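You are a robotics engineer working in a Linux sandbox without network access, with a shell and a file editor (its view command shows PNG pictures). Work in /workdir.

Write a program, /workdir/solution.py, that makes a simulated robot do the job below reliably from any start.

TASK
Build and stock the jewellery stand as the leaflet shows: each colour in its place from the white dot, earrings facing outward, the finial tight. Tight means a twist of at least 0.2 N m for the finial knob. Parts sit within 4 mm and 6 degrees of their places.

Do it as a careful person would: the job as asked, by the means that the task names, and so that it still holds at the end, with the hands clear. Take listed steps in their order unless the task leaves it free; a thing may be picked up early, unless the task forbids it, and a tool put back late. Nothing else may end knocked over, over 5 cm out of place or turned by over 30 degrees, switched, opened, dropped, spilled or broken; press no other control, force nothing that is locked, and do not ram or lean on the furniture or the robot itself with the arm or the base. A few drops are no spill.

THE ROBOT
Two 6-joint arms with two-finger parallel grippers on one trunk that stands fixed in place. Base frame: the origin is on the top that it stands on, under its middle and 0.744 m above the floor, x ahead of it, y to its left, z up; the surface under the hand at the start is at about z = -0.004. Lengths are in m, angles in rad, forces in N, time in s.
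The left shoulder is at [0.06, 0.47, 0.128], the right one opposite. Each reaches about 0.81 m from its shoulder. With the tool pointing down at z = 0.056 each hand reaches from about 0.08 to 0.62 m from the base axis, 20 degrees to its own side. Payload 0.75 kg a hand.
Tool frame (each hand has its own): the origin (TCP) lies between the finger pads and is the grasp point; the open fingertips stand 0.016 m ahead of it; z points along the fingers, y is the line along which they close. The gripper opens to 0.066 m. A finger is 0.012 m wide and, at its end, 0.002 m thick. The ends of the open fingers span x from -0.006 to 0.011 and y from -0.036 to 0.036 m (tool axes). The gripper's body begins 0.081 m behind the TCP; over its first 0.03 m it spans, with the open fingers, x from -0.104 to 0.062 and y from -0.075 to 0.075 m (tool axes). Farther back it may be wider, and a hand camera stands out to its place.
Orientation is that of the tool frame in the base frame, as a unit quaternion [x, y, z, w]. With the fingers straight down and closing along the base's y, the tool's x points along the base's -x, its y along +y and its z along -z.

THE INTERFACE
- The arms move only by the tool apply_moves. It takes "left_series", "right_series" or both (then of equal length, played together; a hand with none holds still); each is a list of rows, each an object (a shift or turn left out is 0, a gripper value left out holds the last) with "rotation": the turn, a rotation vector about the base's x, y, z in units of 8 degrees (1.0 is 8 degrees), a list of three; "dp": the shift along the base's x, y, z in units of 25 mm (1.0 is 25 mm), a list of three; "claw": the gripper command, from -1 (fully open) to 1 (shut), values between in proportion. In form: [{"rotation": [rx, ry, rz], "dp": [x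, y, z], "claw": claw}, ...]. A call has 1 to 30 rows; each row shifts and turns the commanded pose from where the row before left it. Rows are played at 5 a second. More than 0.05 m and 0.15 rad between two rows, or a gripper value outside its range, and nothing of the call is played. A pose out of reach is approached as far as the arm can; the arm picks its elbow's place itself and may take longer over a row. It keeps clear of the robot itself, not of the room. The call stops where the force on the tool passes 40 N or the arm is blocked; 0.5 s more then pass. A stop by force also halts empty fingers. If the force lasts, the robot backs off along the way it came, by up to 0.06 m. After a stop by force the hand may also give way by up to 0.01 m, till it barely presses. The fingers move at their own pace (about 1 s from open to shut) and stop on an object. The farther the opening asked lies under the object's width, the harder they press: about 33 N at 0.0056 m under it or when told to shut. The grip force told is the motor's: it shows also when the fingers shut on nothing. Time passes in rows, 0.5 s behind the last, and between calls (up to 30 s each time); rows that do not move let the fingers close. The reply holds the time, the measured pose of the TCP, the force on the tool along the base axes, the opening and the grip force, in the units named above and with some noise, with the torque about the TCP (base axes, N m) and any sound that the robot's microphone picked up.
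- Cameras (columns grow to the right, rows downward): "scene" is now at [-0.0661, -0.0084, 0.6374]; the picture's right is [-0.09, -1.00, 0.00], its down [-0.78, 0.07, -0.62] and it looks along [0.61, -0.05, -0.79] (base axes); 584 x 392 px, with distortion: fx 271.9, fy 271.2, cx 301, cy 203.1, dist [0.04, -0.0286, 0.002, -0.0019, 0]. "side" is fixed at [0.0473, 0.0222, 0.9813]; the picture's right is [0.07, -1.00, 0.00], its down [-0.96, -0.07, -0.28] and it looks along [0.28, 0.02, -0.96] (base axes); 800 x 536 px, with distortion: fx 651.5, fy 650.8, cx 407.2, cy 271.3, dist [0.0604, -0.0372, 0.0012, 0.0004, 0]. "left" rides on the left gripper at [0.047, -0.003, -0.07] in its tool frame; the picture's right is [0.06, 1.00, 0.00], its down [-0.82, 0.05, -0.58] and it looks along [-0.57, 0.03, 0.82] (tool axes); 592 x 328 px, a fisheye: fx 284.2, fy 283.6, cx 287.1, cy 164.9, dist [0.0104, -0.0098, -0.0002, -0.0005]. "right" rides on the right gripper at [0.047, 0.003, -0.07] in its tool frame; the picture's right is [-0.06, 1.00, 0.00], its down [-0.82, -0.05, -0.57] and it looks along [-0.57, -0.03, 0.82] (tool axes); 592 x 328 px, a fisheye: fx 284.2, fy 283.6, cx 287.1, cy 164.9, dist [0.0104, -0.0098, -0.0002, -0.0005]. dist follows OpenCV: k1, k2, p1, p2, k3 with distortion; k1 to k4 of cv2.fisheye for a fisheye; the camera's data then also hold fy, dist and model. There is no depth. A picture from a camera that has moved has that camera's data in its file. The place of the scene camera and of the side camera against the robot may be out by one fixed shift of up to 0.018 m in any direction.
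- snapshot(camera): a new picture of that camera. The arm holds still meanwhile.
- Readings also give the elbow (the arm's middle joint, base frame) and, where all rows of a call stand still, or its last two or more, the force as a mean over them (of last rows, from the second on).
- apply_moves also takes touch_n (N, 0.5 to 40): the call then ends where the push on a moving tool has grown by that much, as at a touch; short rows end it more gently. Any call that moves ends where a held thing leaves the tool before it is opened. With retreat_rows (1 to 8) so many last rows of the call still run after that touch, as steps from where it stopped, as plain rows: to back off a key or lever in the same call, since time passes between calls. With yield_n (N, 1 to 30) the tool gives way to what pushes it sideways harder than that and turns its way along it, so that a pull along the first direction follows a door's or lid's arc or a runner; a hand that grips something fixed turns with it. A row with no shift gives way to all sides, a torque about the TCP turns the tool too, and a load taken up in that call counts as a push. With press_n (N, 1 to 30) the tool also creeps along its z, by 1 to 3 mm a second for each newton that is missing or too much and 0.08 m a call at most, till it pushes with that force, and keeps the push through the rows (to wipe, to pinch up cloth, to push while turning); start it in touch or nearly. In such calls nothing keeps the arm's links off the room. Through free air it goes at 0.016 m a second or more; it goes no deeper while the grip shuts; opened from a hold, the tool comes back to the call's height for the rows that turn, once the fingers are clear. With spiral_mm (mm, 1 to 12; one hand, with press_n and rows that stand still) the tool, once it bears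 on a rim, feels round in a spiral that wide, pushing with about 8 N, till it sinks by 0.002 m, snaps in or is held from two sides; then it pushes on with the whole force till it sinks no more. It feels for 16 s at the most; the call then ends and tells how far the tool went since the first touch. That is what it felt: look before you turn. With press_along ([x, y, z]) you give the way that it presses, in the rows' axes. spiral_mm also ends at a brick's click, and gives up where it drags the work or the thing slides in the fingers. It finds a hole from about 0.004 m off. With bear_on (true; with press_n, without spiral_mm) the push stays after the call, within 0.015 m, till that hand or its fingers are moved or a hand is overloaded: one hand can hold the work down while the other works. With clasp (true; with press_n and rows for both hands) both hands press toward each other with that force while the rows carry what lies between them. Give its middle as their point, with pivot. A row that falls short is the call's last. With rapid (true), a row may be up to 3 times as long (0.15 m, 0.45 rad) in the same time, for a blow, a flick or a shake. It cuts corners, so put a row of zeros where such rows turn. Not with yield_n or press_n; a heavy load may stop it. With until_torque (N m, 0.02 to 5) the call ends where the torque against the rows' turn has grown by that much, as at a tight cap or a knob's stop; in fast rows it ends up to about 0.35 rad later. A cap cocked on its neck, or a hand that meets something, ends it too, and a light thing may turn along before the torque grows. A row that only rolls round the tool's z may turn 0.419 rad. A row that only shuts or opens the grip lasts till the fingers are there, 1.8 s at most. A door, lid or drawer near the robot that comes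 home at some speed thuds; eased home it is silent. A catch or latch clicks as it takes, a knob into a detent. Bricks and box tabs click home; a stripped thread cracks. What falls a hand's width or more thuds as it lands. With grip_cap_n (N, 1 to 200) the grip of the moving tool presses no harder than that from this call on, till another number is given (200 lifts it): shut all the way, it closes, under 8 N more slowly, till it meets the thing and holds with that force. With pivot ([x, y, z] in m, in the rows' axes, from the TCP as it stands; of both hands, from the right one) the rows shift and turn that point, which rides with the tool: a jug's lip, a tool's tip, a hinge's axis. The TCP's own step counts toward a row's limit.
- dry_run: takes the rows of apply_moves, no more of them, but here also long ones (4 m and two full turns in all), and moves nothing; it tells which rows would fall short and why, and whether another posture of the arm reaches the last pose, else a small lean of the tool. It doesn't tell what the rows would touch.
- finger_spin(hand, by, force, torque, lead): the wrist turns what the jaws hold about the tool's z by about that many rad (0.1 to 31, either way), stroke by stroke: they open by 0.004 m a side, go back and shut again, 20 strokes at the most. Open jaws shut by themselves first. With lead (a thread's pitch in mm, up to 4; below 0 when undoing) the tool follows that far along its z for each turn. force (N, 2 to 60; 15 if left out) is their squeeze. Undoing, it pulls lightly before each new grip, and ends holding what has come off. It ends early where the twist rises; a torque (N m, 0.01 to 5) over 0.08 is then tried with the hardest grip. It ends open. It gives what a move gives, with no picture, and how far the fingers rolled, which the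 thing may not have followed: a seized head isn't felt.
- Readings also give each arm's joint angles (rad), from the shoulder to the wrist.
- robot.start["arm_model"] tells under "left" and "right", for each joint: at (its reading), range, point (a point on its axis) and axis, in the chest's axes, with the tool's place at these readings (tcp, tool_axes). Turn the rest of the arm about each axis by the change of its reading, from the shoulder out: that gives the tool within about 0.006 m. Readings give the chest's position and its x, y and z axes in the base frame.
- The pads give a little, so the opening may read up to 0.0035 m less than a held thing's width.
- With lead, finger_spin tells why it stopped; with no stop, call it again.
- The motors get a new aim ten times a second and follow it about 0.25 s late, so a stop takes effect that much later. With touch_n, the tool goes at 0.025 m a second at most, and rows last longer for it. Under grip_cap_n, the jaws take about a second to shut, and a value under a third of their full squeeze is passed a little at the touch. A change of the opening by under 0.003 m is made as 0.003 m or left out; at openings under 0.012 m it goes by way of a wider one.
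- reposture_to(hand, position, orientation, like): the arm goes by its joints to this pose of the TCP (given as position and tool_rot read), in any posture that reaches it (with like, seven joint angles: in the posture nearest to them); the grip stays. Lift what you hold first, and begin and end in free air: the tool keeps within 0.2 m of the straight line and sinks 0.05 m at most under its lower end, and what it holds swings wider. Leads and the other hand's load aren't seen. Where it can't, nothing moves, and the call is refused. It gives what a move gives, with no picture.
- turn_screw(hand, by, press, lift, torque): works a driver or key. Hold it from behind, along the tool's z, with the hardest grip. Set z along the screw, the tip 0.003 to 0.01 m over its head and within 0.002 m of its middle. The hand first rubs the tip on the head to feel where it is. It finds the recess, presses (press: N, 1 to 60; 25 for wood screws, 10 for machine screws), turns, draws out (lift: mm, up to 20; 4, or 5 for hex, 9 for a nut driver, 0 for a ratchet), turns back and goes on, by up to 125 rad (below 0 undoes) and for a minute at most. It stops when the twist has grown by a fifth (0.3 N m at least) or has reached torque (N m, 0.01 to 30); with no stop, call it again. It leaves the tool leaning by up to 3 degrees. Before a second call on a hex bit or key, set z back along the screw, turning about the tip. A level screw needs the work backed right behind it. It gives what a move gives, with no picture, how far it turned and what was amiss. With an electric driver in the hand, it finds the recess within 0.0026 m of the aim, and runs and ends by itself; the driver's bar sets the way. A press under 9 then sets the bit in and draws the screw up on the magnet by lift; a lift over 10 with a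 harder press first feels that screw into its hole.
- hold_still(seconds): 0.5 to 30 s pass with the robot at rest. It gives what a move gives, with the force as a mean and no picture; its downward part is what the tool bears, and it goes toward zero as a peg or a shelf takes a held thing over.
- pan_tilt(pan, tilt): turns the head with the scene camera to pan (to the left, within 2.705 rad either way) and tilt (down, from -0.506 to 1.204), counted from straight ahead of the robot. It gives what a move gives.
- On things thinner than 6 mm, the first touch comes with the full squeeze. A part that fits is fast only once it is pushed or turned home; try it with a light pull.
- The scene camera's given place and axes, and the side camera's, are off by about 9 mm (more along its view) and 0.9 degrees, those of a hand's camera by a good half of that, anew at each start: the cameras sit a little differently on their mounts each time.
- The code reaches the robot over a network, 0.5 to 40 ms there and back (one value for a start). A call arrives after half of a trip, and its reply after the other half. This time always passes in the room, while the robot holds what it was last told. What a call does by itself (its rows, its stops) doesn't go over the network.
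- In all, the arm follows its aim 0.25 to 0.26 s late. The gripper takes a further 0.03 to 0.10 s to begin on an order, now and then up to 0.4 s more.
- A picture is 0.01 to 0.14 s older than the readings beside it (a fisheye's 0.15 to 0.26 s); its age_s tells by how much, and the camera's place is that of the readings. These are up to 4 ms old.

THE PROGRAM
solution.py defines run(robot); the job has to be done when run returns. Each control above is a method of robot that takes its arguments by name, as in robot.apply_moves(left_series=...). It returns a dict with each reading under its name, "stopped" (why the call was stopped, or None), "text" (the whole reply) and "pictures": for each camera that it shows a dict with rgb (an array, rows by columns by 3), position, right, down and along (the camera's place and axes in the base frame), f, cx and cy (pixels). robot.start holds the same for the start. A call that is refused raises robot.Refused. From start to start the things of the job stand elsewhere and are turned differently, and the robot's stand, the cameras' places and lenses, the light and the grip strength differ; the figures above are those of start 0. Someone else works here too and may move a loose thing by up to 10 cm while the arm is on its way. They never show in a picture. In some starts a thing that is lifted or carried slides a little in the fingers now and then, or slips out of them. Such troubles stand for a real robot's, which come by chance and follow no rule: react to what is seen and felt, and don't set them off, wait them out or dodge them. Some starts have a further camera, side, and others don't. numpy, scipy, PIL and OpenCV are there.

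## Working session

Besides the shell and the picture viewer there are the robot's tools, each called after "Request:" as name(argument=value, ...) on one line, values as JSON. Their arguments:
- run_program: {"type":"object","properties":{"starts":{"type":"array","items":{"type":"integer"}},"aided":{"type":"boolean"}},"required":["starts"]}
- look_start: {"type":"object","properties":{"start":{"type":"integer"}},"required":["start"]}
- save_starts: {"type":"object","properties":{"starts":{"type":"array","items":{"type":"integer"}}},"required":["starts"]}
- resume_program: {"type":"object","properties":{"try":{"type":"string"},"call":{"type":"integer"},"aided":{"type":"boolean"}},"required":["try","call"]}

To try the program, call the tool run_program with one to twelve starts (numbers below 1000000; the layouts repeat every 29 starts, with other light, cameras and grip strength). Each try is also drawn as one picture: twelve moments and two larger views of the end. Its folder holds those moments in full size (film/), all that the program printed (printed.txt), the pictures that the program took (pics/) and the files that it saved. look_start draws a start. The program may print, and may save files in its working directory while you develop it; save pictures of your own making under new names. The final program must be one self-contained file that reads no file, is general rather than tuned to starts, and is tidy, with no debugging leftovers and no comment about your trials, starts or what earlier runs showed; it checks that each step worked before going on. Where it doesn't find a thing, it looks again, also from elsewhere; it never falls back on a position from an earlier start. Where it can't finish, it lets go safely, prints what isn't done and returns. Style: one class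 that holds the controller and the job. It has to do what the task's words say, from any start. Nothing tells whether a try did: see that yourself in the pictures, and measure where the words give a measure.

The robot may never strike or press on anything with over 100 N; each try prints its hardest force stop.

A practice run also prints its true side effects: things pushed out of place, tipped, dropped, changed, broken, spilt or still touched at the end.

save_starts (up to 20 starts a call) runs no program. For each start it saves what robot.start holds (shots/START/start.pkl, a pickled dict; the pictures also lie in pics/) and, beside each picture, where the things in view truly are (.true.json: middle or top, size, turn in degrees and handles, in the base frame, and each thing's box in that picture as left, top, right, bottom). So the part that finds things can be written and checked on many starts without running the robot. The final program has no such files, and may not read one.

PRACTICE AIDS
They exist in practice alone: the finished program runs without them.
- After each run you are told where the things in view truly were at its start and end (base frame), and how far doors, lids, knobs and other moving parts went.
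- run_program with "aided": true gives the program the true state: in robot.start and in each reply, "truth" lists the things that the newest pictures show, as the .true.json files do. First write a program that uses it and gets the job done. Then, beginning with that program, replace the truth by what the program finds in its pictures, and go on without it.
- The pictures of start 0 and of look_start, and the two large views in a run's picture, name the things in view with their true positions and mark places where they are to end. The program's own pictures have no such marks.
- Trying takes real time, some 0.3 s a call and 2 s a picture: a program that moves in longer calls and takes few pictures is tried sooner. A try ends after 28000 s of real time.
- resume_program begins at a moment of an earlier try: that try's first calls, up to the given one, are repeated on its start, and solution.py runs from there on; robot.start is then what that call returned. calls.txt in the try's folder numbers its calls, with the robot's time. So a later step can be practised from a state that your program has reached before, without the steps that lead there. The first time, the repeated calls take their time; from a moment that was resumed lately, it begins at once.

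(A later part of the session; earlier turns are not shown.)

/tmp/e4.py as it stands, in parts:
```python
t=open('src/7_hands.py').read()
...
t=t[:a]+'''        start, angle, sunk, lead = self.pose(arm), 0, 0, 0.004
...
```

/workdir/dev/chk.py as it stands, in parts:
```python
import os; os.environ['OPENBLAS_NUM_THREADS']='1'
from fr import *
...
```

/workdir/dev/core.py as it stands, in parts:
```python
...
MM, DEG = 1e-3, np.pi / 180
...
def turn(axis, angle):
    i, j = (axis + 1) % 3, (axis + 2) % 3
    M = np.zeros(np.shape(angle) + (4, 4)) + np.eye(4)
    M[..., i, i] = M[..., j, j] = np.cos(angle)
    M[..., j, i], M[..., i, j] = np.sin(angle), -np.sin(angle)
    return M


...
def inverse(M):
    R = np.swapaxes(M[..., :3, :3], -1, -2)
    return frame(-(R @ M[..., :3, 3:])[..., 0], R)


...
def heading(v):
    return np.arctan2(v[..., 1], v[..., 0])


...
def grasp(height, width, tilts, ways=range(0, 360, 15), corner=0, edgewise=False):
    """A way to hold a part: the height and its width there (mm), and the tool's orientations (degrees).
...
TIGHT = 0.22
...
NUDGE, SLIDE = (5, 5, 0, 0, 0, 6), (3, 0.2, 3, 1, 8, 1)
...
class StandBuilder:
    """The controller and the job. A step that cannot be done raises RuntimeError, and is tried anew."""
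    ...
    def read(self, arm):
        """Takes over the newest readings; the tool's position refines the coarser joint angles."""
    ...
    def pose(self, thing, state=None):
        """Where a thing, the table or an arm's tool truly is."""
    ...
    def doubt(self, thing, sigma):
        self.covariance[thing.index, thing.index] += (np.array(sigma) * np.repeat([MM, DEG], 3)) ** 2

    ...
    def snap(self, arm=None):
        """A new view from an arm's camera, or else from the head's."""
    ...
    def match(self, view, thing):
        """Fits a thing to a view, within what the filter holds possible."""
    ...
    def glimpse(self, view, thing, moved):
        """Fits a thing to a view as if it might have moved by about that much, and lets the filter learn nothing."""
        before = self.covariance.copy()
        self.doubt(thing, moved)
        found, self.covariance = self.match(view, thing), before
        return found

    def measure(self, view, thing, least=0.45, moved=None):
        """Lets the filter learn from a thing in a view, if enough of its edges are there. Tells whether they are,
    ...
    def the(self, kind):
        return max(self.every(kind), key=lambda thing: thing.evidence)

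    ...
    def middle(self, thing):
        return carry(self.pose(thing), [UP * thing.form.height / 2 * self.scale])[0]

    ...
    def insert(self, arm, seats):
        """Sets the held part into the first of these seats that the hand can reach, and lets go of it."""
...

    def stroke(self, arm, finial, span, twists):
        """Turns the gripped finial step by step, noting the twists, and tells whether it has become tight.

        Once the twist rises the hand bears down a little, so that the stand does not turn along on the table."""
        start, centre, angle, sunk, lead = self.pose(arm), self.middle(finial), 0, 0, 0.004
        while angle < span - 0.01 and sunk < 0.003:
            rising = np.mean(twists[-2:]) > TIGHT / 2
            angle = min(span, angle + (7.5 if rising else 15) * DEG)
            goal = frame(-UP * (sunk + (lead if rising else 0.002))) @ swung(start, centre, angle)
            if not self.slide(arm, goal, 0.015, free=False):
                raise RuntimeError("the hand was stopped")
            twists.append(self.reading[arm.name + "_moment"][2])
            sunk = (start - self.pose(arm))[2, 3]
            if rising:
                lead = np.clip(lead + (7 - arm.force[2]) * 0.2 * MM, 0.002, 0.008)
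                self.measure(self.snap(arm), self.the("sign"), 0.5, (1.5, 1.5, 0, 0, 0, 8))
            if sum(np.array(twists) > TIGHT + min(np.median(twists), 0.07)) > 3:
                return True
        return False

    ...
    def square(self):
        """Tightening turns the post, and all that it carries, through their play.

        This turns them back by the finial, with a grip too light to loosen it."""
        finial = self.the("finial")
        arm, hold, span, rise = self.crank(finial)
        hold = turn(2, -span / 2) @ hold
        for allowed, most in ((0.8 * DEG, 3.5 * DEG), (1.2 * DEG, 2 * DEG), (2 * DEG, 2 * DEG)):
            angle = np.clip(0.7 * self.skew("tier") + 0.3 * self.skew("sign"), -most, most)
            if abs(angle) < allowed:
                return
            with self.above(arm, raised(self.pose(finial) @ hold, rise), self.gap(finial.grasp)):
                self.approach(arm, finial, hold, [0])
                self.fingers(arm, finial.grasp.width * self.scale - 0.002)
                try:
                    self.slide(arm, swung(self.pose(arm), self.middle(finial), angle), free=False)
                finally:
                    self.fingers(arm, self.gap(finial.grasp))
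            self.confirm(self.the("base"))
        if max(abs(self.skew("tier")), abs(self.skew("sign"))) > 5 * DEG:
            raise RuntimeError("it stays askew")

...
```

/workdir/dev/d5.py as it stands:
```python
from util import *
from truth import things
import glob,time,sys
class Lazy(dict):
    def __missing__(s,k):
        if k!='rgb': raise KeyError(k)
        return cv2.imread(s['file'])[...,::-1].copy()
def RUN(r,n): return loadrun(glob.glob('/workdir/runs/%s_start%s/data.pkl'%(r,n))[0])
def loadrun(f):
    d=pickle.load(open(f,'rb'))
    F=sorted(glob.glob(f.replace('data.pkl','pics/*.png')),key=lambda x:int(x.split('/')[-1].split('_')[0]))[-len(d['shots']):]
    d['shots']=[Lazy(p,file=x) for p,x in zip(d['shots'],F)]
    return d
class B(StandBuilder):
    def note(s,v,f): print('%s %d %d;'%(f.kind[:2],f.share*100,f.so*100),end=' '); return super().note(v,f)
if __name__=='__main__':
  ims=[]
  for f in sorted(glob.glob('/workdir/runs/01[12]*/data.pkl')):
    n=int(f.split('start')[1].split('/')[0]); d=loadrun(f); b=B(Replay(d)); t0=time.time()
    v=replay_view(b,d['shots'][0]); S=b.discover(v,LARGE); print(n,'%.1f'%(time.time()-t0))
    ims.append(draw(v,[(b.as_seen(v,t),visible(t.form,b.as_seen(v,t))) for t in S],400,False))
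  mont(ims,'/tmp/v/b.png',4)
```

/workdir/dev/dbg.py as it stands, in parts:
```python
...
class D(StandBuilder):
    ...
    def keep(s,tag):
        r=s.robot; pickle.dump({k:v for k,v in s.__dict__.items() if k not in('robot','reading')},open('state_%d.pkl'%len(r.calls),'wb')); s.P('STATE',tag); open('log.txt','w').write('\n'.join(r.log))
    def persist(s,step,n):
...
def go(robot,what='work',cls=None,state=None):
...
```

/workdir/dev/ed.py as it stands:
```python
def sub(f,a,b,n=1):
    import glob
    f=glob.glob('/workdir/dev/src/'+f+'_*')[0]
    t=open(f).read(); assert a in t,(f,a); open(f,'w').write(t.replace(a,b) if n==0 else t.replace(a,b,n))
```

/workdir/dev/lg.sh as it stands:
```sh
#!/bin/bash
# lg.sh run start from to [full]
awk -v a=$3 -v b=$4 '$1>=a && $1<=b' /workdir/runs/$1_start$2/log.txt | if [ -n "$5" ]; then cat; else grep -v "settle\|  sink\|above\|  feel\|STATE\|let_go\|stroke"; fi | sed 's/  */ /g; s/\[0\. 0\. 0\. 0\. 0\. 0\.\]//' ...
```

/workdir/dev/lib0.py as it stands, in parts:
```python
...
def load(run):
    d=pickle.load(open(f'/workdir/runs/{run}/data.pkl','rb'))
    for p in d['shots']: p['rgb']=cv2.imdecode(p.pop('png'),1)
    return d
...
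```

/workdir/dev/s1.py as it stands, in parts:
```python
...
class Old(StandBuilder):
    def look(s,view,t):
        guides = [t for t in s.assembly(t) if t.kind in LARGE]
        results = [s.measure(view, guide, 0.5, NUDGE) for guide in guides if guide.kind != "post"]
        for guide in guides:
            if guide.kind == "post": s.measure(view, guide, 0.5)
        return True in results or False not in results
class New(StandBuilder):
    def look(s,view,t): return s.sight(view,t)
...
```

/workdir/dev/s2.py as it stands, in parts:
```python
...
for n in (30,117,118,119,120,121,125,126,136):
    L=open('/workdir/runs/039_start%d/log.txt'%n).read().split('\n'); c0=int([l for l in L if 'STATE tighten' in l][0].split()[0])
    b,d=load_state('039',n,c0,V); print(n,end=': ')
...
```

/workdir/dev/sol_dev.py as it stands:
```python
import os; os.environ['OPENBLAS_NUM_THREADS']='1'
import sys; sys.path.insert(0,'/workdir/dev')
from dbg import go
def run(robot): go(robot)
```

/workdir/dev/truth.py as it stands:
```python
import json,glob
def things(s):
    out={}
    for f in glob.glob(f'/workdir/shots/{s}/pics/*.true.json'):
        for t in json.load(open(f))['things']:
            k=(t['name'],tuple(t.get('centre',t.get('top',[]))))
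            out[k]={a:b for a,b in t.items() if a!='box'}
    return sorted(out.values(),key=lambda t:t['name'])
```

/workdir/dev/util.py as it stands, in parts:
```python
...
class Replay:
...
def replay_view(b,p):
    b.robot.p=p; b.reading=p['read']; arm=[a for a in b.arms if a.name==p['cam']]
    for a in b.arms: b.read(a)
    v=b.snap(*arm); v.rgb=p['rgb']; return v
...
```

```bash
cd /workdir/dev; cat > tw2.py <<'P'
from d5 import *
for f in sorted(sum([glob.glob('/workdir/runs/%s*/data.pkl'%r) for r in sys.argv[1:]],[])):
    d=pickle.load(open(f,'rb')); M=[0]; n=0
    for c in d['calls']:
        if c[0]!='snapshot' and 'stroke' in c[3]:
            M.append(c[2][('left' if 'left_series' in c[1] else 'right')+'_moment'][2]); n+=M[-1]>np.median(M)+.045
    T=[p['truth'] for p in d['shots'] if p['truth'] and sum('card' in t['name'] for t in p['truth'])>3 and any('base' in t['name'] for t in p['truth'])]
    if not T: continue
    T=T[-1]; b=[t for t in T if 'base' in t['name']][0]; k=b['size'][0]/.196
    z=lambda n,h:[int(round((t['centre'][2]-b['centre'][2])*1e3-h*k)) for t in T if n in t['name']]
    print(f.split('/')[3],len(M),'looks',n,'card dz',z('card',27),'tilt',[t.get('tilt',0) for t in T if 'card' in t['name']],'cone',z('cone',122.3),'ring',z('resin',118.3))
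P
python tw2.py 039 041 045
```

```text
039_start117 127 looks 8 card dz [0, 0, 0, 0] tilt [3, 3, 3, 1] cone [1, 1, 1, 1] ring [1, 1, 1, 1]
039_start118 138 looks 10 card dz [-1, -18, -1, -1] tilt [4, 90, 3, 4] cone [0, 0, 0, 0] ring [1, 1, 1, 1]
039_start119 164 looks 14 card dz [-1, -1, -1, -1] tilt [2, 3, 3, 3] cone [0, 0, 0, 0] ring [0, 0, 0, 0]
039_start120 141 looks 15 card dz [-1, -1, -1, -1] tilt [0, 3, 3, 3] cone [1, 1, 1, 1] ring [1, 1, 1, 1]
039_start121 180 looks 6 card dz [0, 0, 0, 0] tilt [0, 3, 3, 0] cone [0, 0, 0, 0] ring [0, 0, 0, 0]
039_start125 138 looks 12 card dz [0, 0, 0, 0] tilt [2, 0, 2, 0] cone [0, 0, 0, 0] ring [0, 0, 0, 0]
039_start126 174 looks 7 card dz [0, 0, 0, 0] tilt [3, 3, 2, 2] cone [0, 0, 0, 0] ring [0, 0, 0, 0]
039_start136 157 looks 25 card dz [-1, -1, -1, -1] tilt [3, 2, 0, 2] cone [1, 1, 1, 1] ring [1, 1, 1, 1]
039_start30 127 looks 8 card dz [0, 0, 0, 0] tilt [0, 3, 0, 4] cone [1, 1, 1, 1] ring [1, 1, 1, 1]
039_start60 1 looks 0 card dz [-1, -1, -1, -1] tilt [3, 3, 4, 4] cone [1, 1, 1, -4] ring [-120, -120, -120, -120]
041_start122 187 looks 19 card dz [0, 0, 0, 0] tilt [3, 0, 3, 2] cone [1, 1, 1, 1] ring [1, 1, 1, 1]
041_start123 125 looks 12 card dz [0, 0, 0, 0] tilt [3, 2, 2, 2] cone [0, 0, 0, 0] ring [1, 1, 1, 1]
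041_start124 161 looks 12 card dz [0, 0, 0, 0] tilt [0, 2, 0, 4] cone [1, 1, 1, 1] ring [1, 1, 1, 1]
041_start127 138 looks 7 card dz [0, 0, 0, 0] tilt [2, 2, 0, 3] cone [1, 1, 1, 1] ring [1, 1, 1, 1]
041_start128 161 looks 8 card dz [0, 0, 0, 0] tilt [1, 0, 0, 0] cone [0, 0, 0, 0] ring [0, 0, 0, 0]
041_start129 1 looks 0 card dz [0, 0, 0, 0] tilt [3, 2, 4, 4] cone [-117, -103, -103, -103] ring [-118, -118, -118, -118]
041_start130 131 looks 7 card dz [0, 0, 0, 0] tilt [3, 3, 3, 3] cone [1, 1, 1, 1] ring [1, 1, 1, 1]
041_start131 156 looks 25 card dz [0, 0, 0, 0] tilt [3, 2, 3, 2] cone [0, 0, 0, 0] ring [0, 0, 0, 0]
041_start132 141 looks 23 card dz [0, 0, 0, 0] tilt [3, 3, 3, 3] cone [1, 1, 1, 1] ring [1, 1, 1, 1]
041_start147 136 looks 6 card dz [-1, -1, -1, -1] tilt [3, 3, 3, 4] cone [0, 0, 0, 0] ring [1, 1, 1, 1]
045_start1004 130 looks 15 card dz [0, 0, 0, 0] tilt [4, 0, 0, 0] cone [1, 1, 1, 1] ring [1, 1, 1, 1]
045_start1005 183 looks 16 card dz [0, 0, 0, 0] tilt [3, 3, 0, 3] cone [0, 0, 0, 0] ring [0, 0, 0, 0]
045_start1009 169 looks 11 card dz [-1, -1, -1, -1] tilt [0, 0, 0, 2] cone [0, 0, 0, 0] ring [1, 1, 1, 1]
045_start1011 207 looks 56 card dz [0, 0, 0, 0] tilt [3, 4, 0, 3] cone [1, 1, 1, 1] ring [0, 0, 0, 0]
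045_start1012 136 looks 8 card dz [0, 0, 0, 0] tilt [3, 4, 4, 4] cone [0, 0, 0, 0] ring [0, 0, 0, 0]
045_start1013 161 looks 6 card dz [-1, -1, -1, -1] tilt [3, 0, 3, 3] cone [0, 0, 0, 0] ring [0, 0, 0, 0]
045_start1014 179 looks 9 card dz [0, 0, 0, 0] tilt [0, 0, 1, 3] cone [0, 0, 0, 0] ring [0, 0, 0, 0]
045_start1021 190 looks 20 card dz [0, 0, 0, 0] tilt [3, 2, 3, 3] cone [1, 1, 1, 1] ring [1, 1, 1, 1]
045_start1036 131 looks 7 card dz [-1, -1, -1, -1] tilt [0, 4, 3, 2] cone [0, 0, 0, 0] ring [0, 0, 0, 0]
045_start1044 136 looks 8 card dz [0, 0, 0, 0] tilt [1, 3, 3, 3] cone [0, 0, 0, 0] ring [0, 0, 0, 0]
045_start111 143 looks 8 card dz [0, 0, 0, 0] tilt [2, 3, 3, 2] cone [0, 0, 0, 0] ring [0, 0, 0, 0]
045_start129 1 looks 0 card dz [0, 0, 0, 0] tilt [3, 3, 2, 3] cone [0, 0, 0, 0] ring [-118, -118, -118, -118]
```

```bash
cd /workdir/dev; grep "NUDGE\|PICK" ../runs/047_start1012/log.txt | head -5; python - <<'P'
from ed import sub
f='8' if 'def stroke' in open('src/8_work.py').read() else '7'
sub(f,'''    def stroke(self, arm, finial, span, twists):
''','''    def turns_along(self, view):
        """Follows the stand by its sign, and tells whether it has turned on the table since the last look."""
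        base, sign, near = self.the("base"), self.the("sign"), (2, 2, 0, 0, 0, 5)
        start, offsets, merits = self.pose(base), base.offset @ turn(2, np.arange(12) * -10 * DEG), []
        for k, offset in enumerate(offsets):
            base.offset = offset
            merits.append(max(self.glimpse(view, sign, near).share, 0.45) - 0.005 * k)
        base.offset = offsets[np.argmax(merits)]
        self.measure(view, sign, 0.45, near)
        return heading((inverse(self.pose(base)) @ start)[:, 0]) > 4 * DEG

    def stroke(self, arm, finial, span, twists):
''')
sub(f,'''        start, centre, angle, sunk, lead = self.pose(arm), self.middle(finial), 0, 0, 0.004
        while angle < span - 0.01 and sunk < 0.003:
            rising = np.mean(twists[-2:]) > TIGHT / 2
''','''        start, centre, angle, sunk, lead, turning = self.pose(arm), self.middle(finial), 0, 0, 0.004, False
        while angle < span - 0.01 and sunk < 0.003:
            rising = turning or np.mean(twists[-2:]) > TIGHT / 2
''')
sub(f,'''                self.measure(self.snap(arm), self.the("sign"), 0.5, (1.5, 1.5, 0, 0, 0, 8))
''','''            if rising or twists[-1] > np.median(twists) + 0.045 or angle == span:
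                turning = self.turns_along(self.snap(arm))
''')
P
./build.sh; cat util.py | sed -n 1,60p | grep -n "def replay_view" -A14; cat > tw3.py <<'P'
import os; os.environ['OPENBLAS_NUM_THREADS']='1'
from d5 import *
cv2.setNumThreads(1)
for f in sorted(sum([glob.glob('/workdir/runs/%s*/data.pkl'%r) for r in sys.argv[1:]],[])):
    d=loadrun(f); c=[int(l.split()[0]) for l in d['log'] if 'STATE tighten' in l]
    if not c: continue
    b=StandBuilder(Replay(RUN('045','1012'))); b.__dict__.update(pickle.load(open(f.replace('data.pkl','state_%d.pkl'%c[0]),'rb'))); out=[]; t0=time.time(); n=0
    for p in d['shots']:
        if 'tighten/approach' in p['tag']: b.doubt(b.the('finial'),[.3,.3,.5,0,0,0]); b.measure(replay_view(b,p),b.the('finial'),.27,NUDGE)
        elif 'stroke' in p['tag']:
            v=replay_view(b,p); r=b.turns_along(v); y=[t['yaw'] for t in p['truth'] if 'sign' in t['name']]; n+=1
            out.append('%d%s(%.2f)'%((heading(b.pose(b.the('sign'))[:,0])/DEG-y[0]+90)%180-90,'T'*int(r),b.match(v,b.the('sign')).share))
    print(f.split('/')[3],' '.join(out),'%.0fs'%(time.time()-t0),flush=True)
P
(python tw3.py 047 045 > /tmp/a.txt 2>&1 & python tw3.py 041 > /tmp/b.txt 2>&1; wait); cat /tmp/a.txt /tmp/b.txt
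```

```text
372 t2131 NUDGE card [0.16 0.05 0.03]
397 t2229 NUDGE card [0.18 0.08 0.03]
26:def replay_view(b,p):
27-    b.robot.p=p; b.reading=p['read']; arm=[a for a in b.arms if a.name==p['cam']]
28-    for a in b.arms: b.read(a)
29-    v=b.snap(*arm); v.rgb=p['rgb']; return v
30-LINK_MASS = np.array([0, 0.79, 0.32, 0.41, 0.115, 0.6])
31-LINK_CENTRE = np.array([[0, 0, 0], [0, 0, 208], [0, 0, 105], [0, 0, -48], [0, 0, 45], [-22, 0, -100]]) * MM
32-GIVE = np.array([0, 0.04, 0.15, 0.5, 0.35, 0]) * DEG
33-def weight_torque(shoulder, q):
34-    F = np.array(links(shoulder, q))
35-    centres = carry(F, LINK_CENTRE[:, None])[:, 0]
36-    return np.array([F[j, :3, AXES[j]] @ np.cross(LINK_MASS[j:] @ (centres[j:] - F[j, :3, 3]), -9.81 * UP)
37-                     for j in range(6)])
38-AXES=[2,1,1,2,1,2]
045_start1004 0(0.92) 0(0.93) 0(0.91) 0(0.90) 0(0.93) 0(0.84) 0(0.94) 0(0.95) 0(0.96) 5s
045_start1005 0(0.94) 0(0.93) 0(0.94) 0(0.88) 0(0.87) 0(0.92) 0(0.86) 0(0.92) 4s
045_start1009 0T(0.79) 0T(0.79) 0T(0.77) 0T(0.85) 0(0.84) 0(0.83) 3s
045_start1011 0T(0.90) 0(0.90) 0(0.89) 0(0.79) 0(0.87) 0(0.86) 0(0.83) 0(0.82) 0(0.87) 0(0.94) 0(0.92) 0(0.90) 0(0.90) 0(0.79) 0(0.85) 0(0.89) 0(0.81) 0(0.91) 0(0.87) 0(0.84) 0(0.91) 0(0.92) 0(0.83) 0(0.82) 0(0.79) 0(0.89) 0(0.84) 0(0.92) -1(0.89) 0(0.87) 0(0.81) 0(0.79) 0(0.93) 0(0.84) 0(0.91) 0(0.94) 0(0.91) 0(0.85) 0(0.80) 0(0.93) 0(0.89) 0(0.87) 0(0.94) 0(0.93) 0(0.87) 0(0.82) 0(0.91) 0(0.86) 0(0.91) 0(0.94) 0(0.90) 0(0.85) -1(0.94) 19s
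045_start1012 0T(0.87) 0(0.86) 0T(0.69) 0T(0.73) 0(0.76) 0(0.77) 0T(0.77) 3s
045_start1013 0(0.93) 0(0.87) 0(0.85) 0(0.92) 3s
045_start1014 0(0.92) 0(0.91) 0(0.89) 0(0.88) 0(0.87) 3s
045_start1021 0T(0.87) 0(0.78) 0(0.88) 0(0.91) 0(0.88) 0(0.88) 0(0.89) 0(0.79) 0(0.70) 0(0.81) 0(0.78) 0(0.85) 0(0.86) 0(0.70) 0(0.88) 0(0.86) 6s
045_start1036 0(0.90) 0(0.93) 0(0.91) -1(0.92) 3s
045_start1044 0T(0.87) 0(0.84) 0(0.90) 0(0.84) 0(0.89) 2s
045_start111 0(0.93) 0(0.93) 0(0.80) 2s
047_start1012 0T(0.84) 0T(0.88) 0(0.80) 0(0.82) 0(0.82) 0T(0.83) 3s
041_start122 0T(0.89) 0(0.72) 0(0.80) 0(0.89) 0(0.88) 0(0.86) 0(0.75) 0(0.81) 0(0.93) 0(0.79) 0(0.73) 0(0.89) 0(0.87) 6s
041_start123 0(0.94) 0(0.94) 0(0.93) 0(0.90) 0(0.91) 3s
041_start124 0T(0.91) 0(0.90) 0(0.92) 0(0.90) 0(0.89) 0(0.93) 3s
041_start127 0T(0.93) 0(0.93) 0(0.92) 0T(0.91) 2s
041_start128 0T(0.93) 0(0.89) 0(0.93) 0T(0.94) 2s
041_start130 0T(0.92) 0T(0.93) 0T(0.93) 0(0.89) 2s
041_start131 0(0.92) 0(0.87) 0(0.85) 0(0.86) 0(0.84) 0(0.86) 0(0.90) 0(0.92) 0(0.92) 0(0.90) 0(0.94) 0(0.80) 0(0.81) 0(0.86) 0(0.86) 0(0.89) 0(0.88) 0(0.94) 7s
041_start132 0(0.94) 0(0.92) 0(0.92) 0(0.90) 0(0.91) 0(0.91) 0(0.88) 0(0.81) 0(0.82) 0(0.86) 0(0.89) 0(0.90) 0(0.91) 0(0.93) 0(0.90) 0(0.89) 0(0.87) 0(0.87) 7s
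041_start147 0(0.83) 0(0.94) 0(0.81) 0(0.94) 2s
```

```bash
cd /workdir/dev; python - <<'P'
from ed import sub
f='8' if 'def stroke' in open('src/8_work.py').read() else '7'
sub(f,'finial.grasp.width * self.scale - 0.002)','finial.grasp.width * self.scale - 0.0016)')
P
./build.sh; cd ..; cat > solution.py <<'P'
import os; os.environ['OPENBLAS_NUM_THREADS']='1'
import sys; sys.path.insert(0,'/workdir/dev')
from dbg import go,D
class T(D):
    def prepare(s): pass
def run(robot): go(robot,'work',T,'045_start1012/state_736.pkl')
P
```

```text
(no output)
```

Request:
resume_program(try="045_start1012", call=736, aided=true)

```text
start 1012: the program ran to its end; ended at 1973 s after 314 calls; force stops 0; side effects: none; picture: runs/048_start1012/film.png
truly, at the start (base frame, m): jewellery stand base middle [0.236, 0.038, 0.004], turned 171.0 degrees; stand post middle [0.206, -0.246, 0.085], turned 29.0 degrees; ring tier middle [0.466, 0.291, 0.02], turned -112.0 degrees; header sign middle [0.408, 0.136, 0.004], turned 81.0 degrees; ring cone middle [0.266, -0.112, 0.015], turned -98.0 degrees; resin ring middle [0.234, -0.157, -0.004], turned -42.0 degrees; ring cone middle [0.35, -0.366, 0.015], turned -11.0 degrees; resin ring middle [0.586, -0.139, -0.004], turned 12.0 degrees; ring cone middle [0.484, -0.282, 0.015], turned -176.0 degrees; resin ring middle [0.491, -0.104, -0.004], turned 121.0 degrees; ring cone middle [0.334, -0.175, 0.015], turned -18.0 degrees; resin ring middle [0.288, -0.281, -0.004], turned 78.0 degrees; drop earring card middle [0.312, 0.283, 0.024], turned -87.0 degrees; drop earring card middle [0.27, 0.214, 0.024], turned -87.0 degrees; drop earring card middle [0.264, 0.349, 0.024], turned -87.0 degrees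; drop earring card middle [0.315, 0.216, 0.024], turned -87.0 degrees
truly, at the end (base frame, m): jewellery stand base middle [0.234, 0.05, 0.004], turned 141.0 degrees; ring tier middle [0.234, 0.05, 0.122], turned -40.0 degrees; header sign middle [0.234, 0.05, 0.164], turned 140.0 degrees; ring cone middle [0.275, 0.054, 0.119], turned 118.0 degrees; resin ring middle [0.275, 0.055, 0.115], turned 167.0 degrees; ring cone middle [0.23, 0.091, 0.119], turned -27.0 degrees; resin ring middle [0.231, 0.092, 0.115], turned 49.0 degrees; ring cone middle [0.237, 0.01, 0.119], turned 120.0 degrees; resin ring middle [0.194, 0.047, 0.115], turned 27.0 degrees; ring cone middle [0.193, 0.047, 0.119], turned 153.0 degrees; resin ring middle [0.236, 0.009, 0.115], turned 46.0 degrees; drop earring card middle [0.297, 0.075, 0.029], turned 111.0 degrees; drop earring card middle [0.244, 0.119, 0.029], turned 171.0 degrees; drop earring card middle [0.18, 0.093, 0.029], turned -129.0 degrees; drop earring card middle [0.169, 0.026, 0.029], turned -69.0 degrees; drop earring card middle [0.223, -0.018, 0.029], turned -9.0 degrees
fitted 18 cpu 13
```

```bash
cd /workdir/dev; cp sol_dev.py ../solution.py; grep "SKEW\|TROUBLE\|FORGET\|square" ../runs/048_start1012/log.txt | head -50; python tq4.py 048;  ./lg.sh 048 1012 205 262 full | grep -v "see card\|see cone\|see ring\|see post\|settle" | cut -c1-110
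```

```text
255 t1836 SKEW tier -3.0 true [-2.0, -5.0, -5.0]
255 t1836 SKEW sign -4.3 true [-2.0, -5.0, -5.0]
264 t1849   square  [ 0.   0.2 -0. ] F [ 3. -8.  4.] o24.3 M -0.02
268 t1857 SKEW tier -1.5 true [1.0, -2.0, -2.0]
268 t1857 SKEW sign -2.4 true [1.0, -2.0, -2.0]
273 t1868   square  [-0.4 -0.2 -0.1] F [ 3. -7.  4.] o24.3 M -0.09
277 t1875 SKEW tier -1.0 true [2.0, -1.0, -1.0]
277 t1875 SKEW sign -2.1 true [2.0, -1.0, -1.0]
1012 135 med 0.04 5 8 14 (10) 19 (15) 23 (16) 27 (21) 28 (26) | (27) 33 23 (28) 32 (30) |
205 t1760 stroke [0.1 0.2 2.3] F [-2. 4. -1.] o23.9 M 0.04
206 t1762 stroke [0.1 0.1 2.1] F [-2. 5. -0.] o23.9 M 0.08
207 t1764 stroke [0.2 0.5 2.4] F [-3. 8. -0.] o23.9 M 0.06
208 t1766 stroke [ 0.6 -0.2 2.3] F [-4. 8. -1.] o23.9 M 0.05
209 t1767 stroke [-0.5 1. 2.3] F [-1. 2. -0.] o23.9 M 0.02
210 t1769 stroke [-0.5 0.6 1.4] F [-1. 3. -0.] o23.9 M 0.02
211 t1771 stroke [-0.5 2. 2.1] F [-1. 2. -1.] o23.9 M 0.05
212 t1772 stroke [-0.1 2.9 2.4] F [ 1. -1. -0.] o23.9 M -0.01
213 t1772 see sign 0.17/0.86 len306 sur0.2 MOVED [ 1.5 -1.7 0.2 -0. 0. 10.1] #24
214 t1774 let_go [-0.3 1. 2.5] F [-2. 5. -7.] o23.9 
215 t1776 fingers 38.0 0.0
217 t1781 see finial 0.73/0.73 len375 sur2.7 [-0.4 0.9 -0.6 -0. -0. 0. ] #25
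219 t1783 fingers 23.9 32.9
220 t1785 stroke [0. 0.5 2. ] F [-1. 1. -0.] o23.9 M 0.02
221 t1786 stroke [0.1 0. 2.3] F [-1. 2. -3.] o23.9 M 0.07
222 t1788 stroke [-0.3 0.1 1.7] F [-3. 6. -4.] o23.9 M 0.06
223 t1790 stroke [-0.1 -0.2 2.2] F [-3. 6. -5.] o23.9 M 0.03
224 t1792 stroke [-0.3 0.7 1.9] F [-2. 4. 0.] o23.9 M 0.06
225 t1793 stroke [0.1 0.6 2.3] F [-3. 8. -4.] o23.9 M 0.05
226 t1795 stroke [0.6 0.4 1.9] F [-3. 8. -3.] o23.9 M 0.08
227 t1797 stroke [0.3 1.3 2.1] F [-0. 1. -0.] o23.9 M 0.14
228 t1797 see sign 0.23/0.77 len327 sur0.6 MOVED [-0.4 -0.6 0.3 0. 0.1 -8.8] #26
229 t1798 stroke [0.3 2.4 3.7] F [-1. 3. 0.] o23.9 M 0.19
230 t1798 see sign 0.14/0.81 len333 sur0.2 MOVED [ 0.9 -1.1 0.1 -0. -0. -5.6] #27
231 t1800 stroke [0.7 2.3 5.1] F [-1. 3. 2.] o23.9 M 0.23
232 t1800 see sign 0.91/0.93 len328 sur1.4 [-0.1 0. -0.1 -0. -0. -0.2] #28
233 t1802 stroke [1.6 1.7 6.3] F [ 1. -1. 5.] o23.9 M 0.27
234 t1802 see sign 0.18/0.92 len328 sur0.3 MOVED [-1.1 0.3 -0. 0. -0. -5.8] #29
235 t1804 stroke [1.8 0.9 6.4] F [ 2. -4. 12.] o23.9 M 0.28
236 t1804 see sign 0.25/0.89 len328 sur0.6 MOVED [-0.9 0.2 -0. 0. 0. -5.2] #30
237 t1805 let_go [-0.4 1.3 4.1] F [-2. 5. -5.] o23.9 
238 t1807 fingers 38.0 0.0
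240 t1813 see finial 0.21/0.76 len373 sur0.6 MOVED [ 2.9 -2.3 -0.3 -0. -0. -0.1] #31
242 t1815 fingers 23.9 33.1
243 t1817 stroke [ 0.2 -0.2 3.9] F [ 1. -4. 9.] o23.9 M 0.33
244 t1817 see sign 0.94/0.94 len376 sur1.5 [-0.2 0.5 -0.2 -0. 0. -1.3] #32
245 t1819 stroke [-0.3 -0.3 3.6] F [ 0. -0. 2.] o23.9 M 0.23
246 t1819 see sign 0.86/0.92 len372 sur1.9 MOVED [ 0.2 -0.2 -0. -0. 0. -0.6] #33
247 t1820 stroke [0. 0.4 4.5] F [ 0. -3. 7.] o23.9 M 0.32
248 t1820 see sign 0.36/0.92 len383 sur1.1 MOVED [-0.3 -0.7 -0. 0. 0. -1.9] #34
249 t1822 let_go [0. 0. 0.] F [0. 0. 2.] o23.9 
250 t1824 fingers 38.0 0.0
251 t1826 above [-1.4 0.3 5.1] F [-3. 7. -5.] o38.0 
253 t1830 see base 0.58 len534 sur2.9 [ 0.7 1.6 -0.5 0.2 0. 0.6] #35
253 t1830 see tier 0.71 len511 sur1.5 [ 0.3 0.7 -0.1 -0. -0. 0. ] #35
253 t1830 see sign 0.88 len451 sur3.3 [-0.1 -0.8 0.6 0. 0. -0.9] #35
253 t1830 see finial 0.69 len181 sur0.9 [ 0.1 -0.1 -0.3 -0. -0. -0. ] #35
255 t1836 see finial 0.81 len197 sur0.7 [-0.1 -0.6 -0.2 0.1 0.1 0. ] #36
255 t1836 STATE tighten
255 t1836 SKEW tier -3.0 true [-2.0, -5.0, -5.0]
255 t1836 SKEW sign -4.3 true [-2.0, -5.0, -5.0]
257 t1839 see finial 0.74/0.75 len265 sur0.6 [ 0.1 0.2 0.3 0. -0. -0. ] #37
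```

```bash
cd /workdir; cp dev/sol_dev.py solution.py; cp dev/core.py dev/final_v2.py
```

```text
(no output)
```

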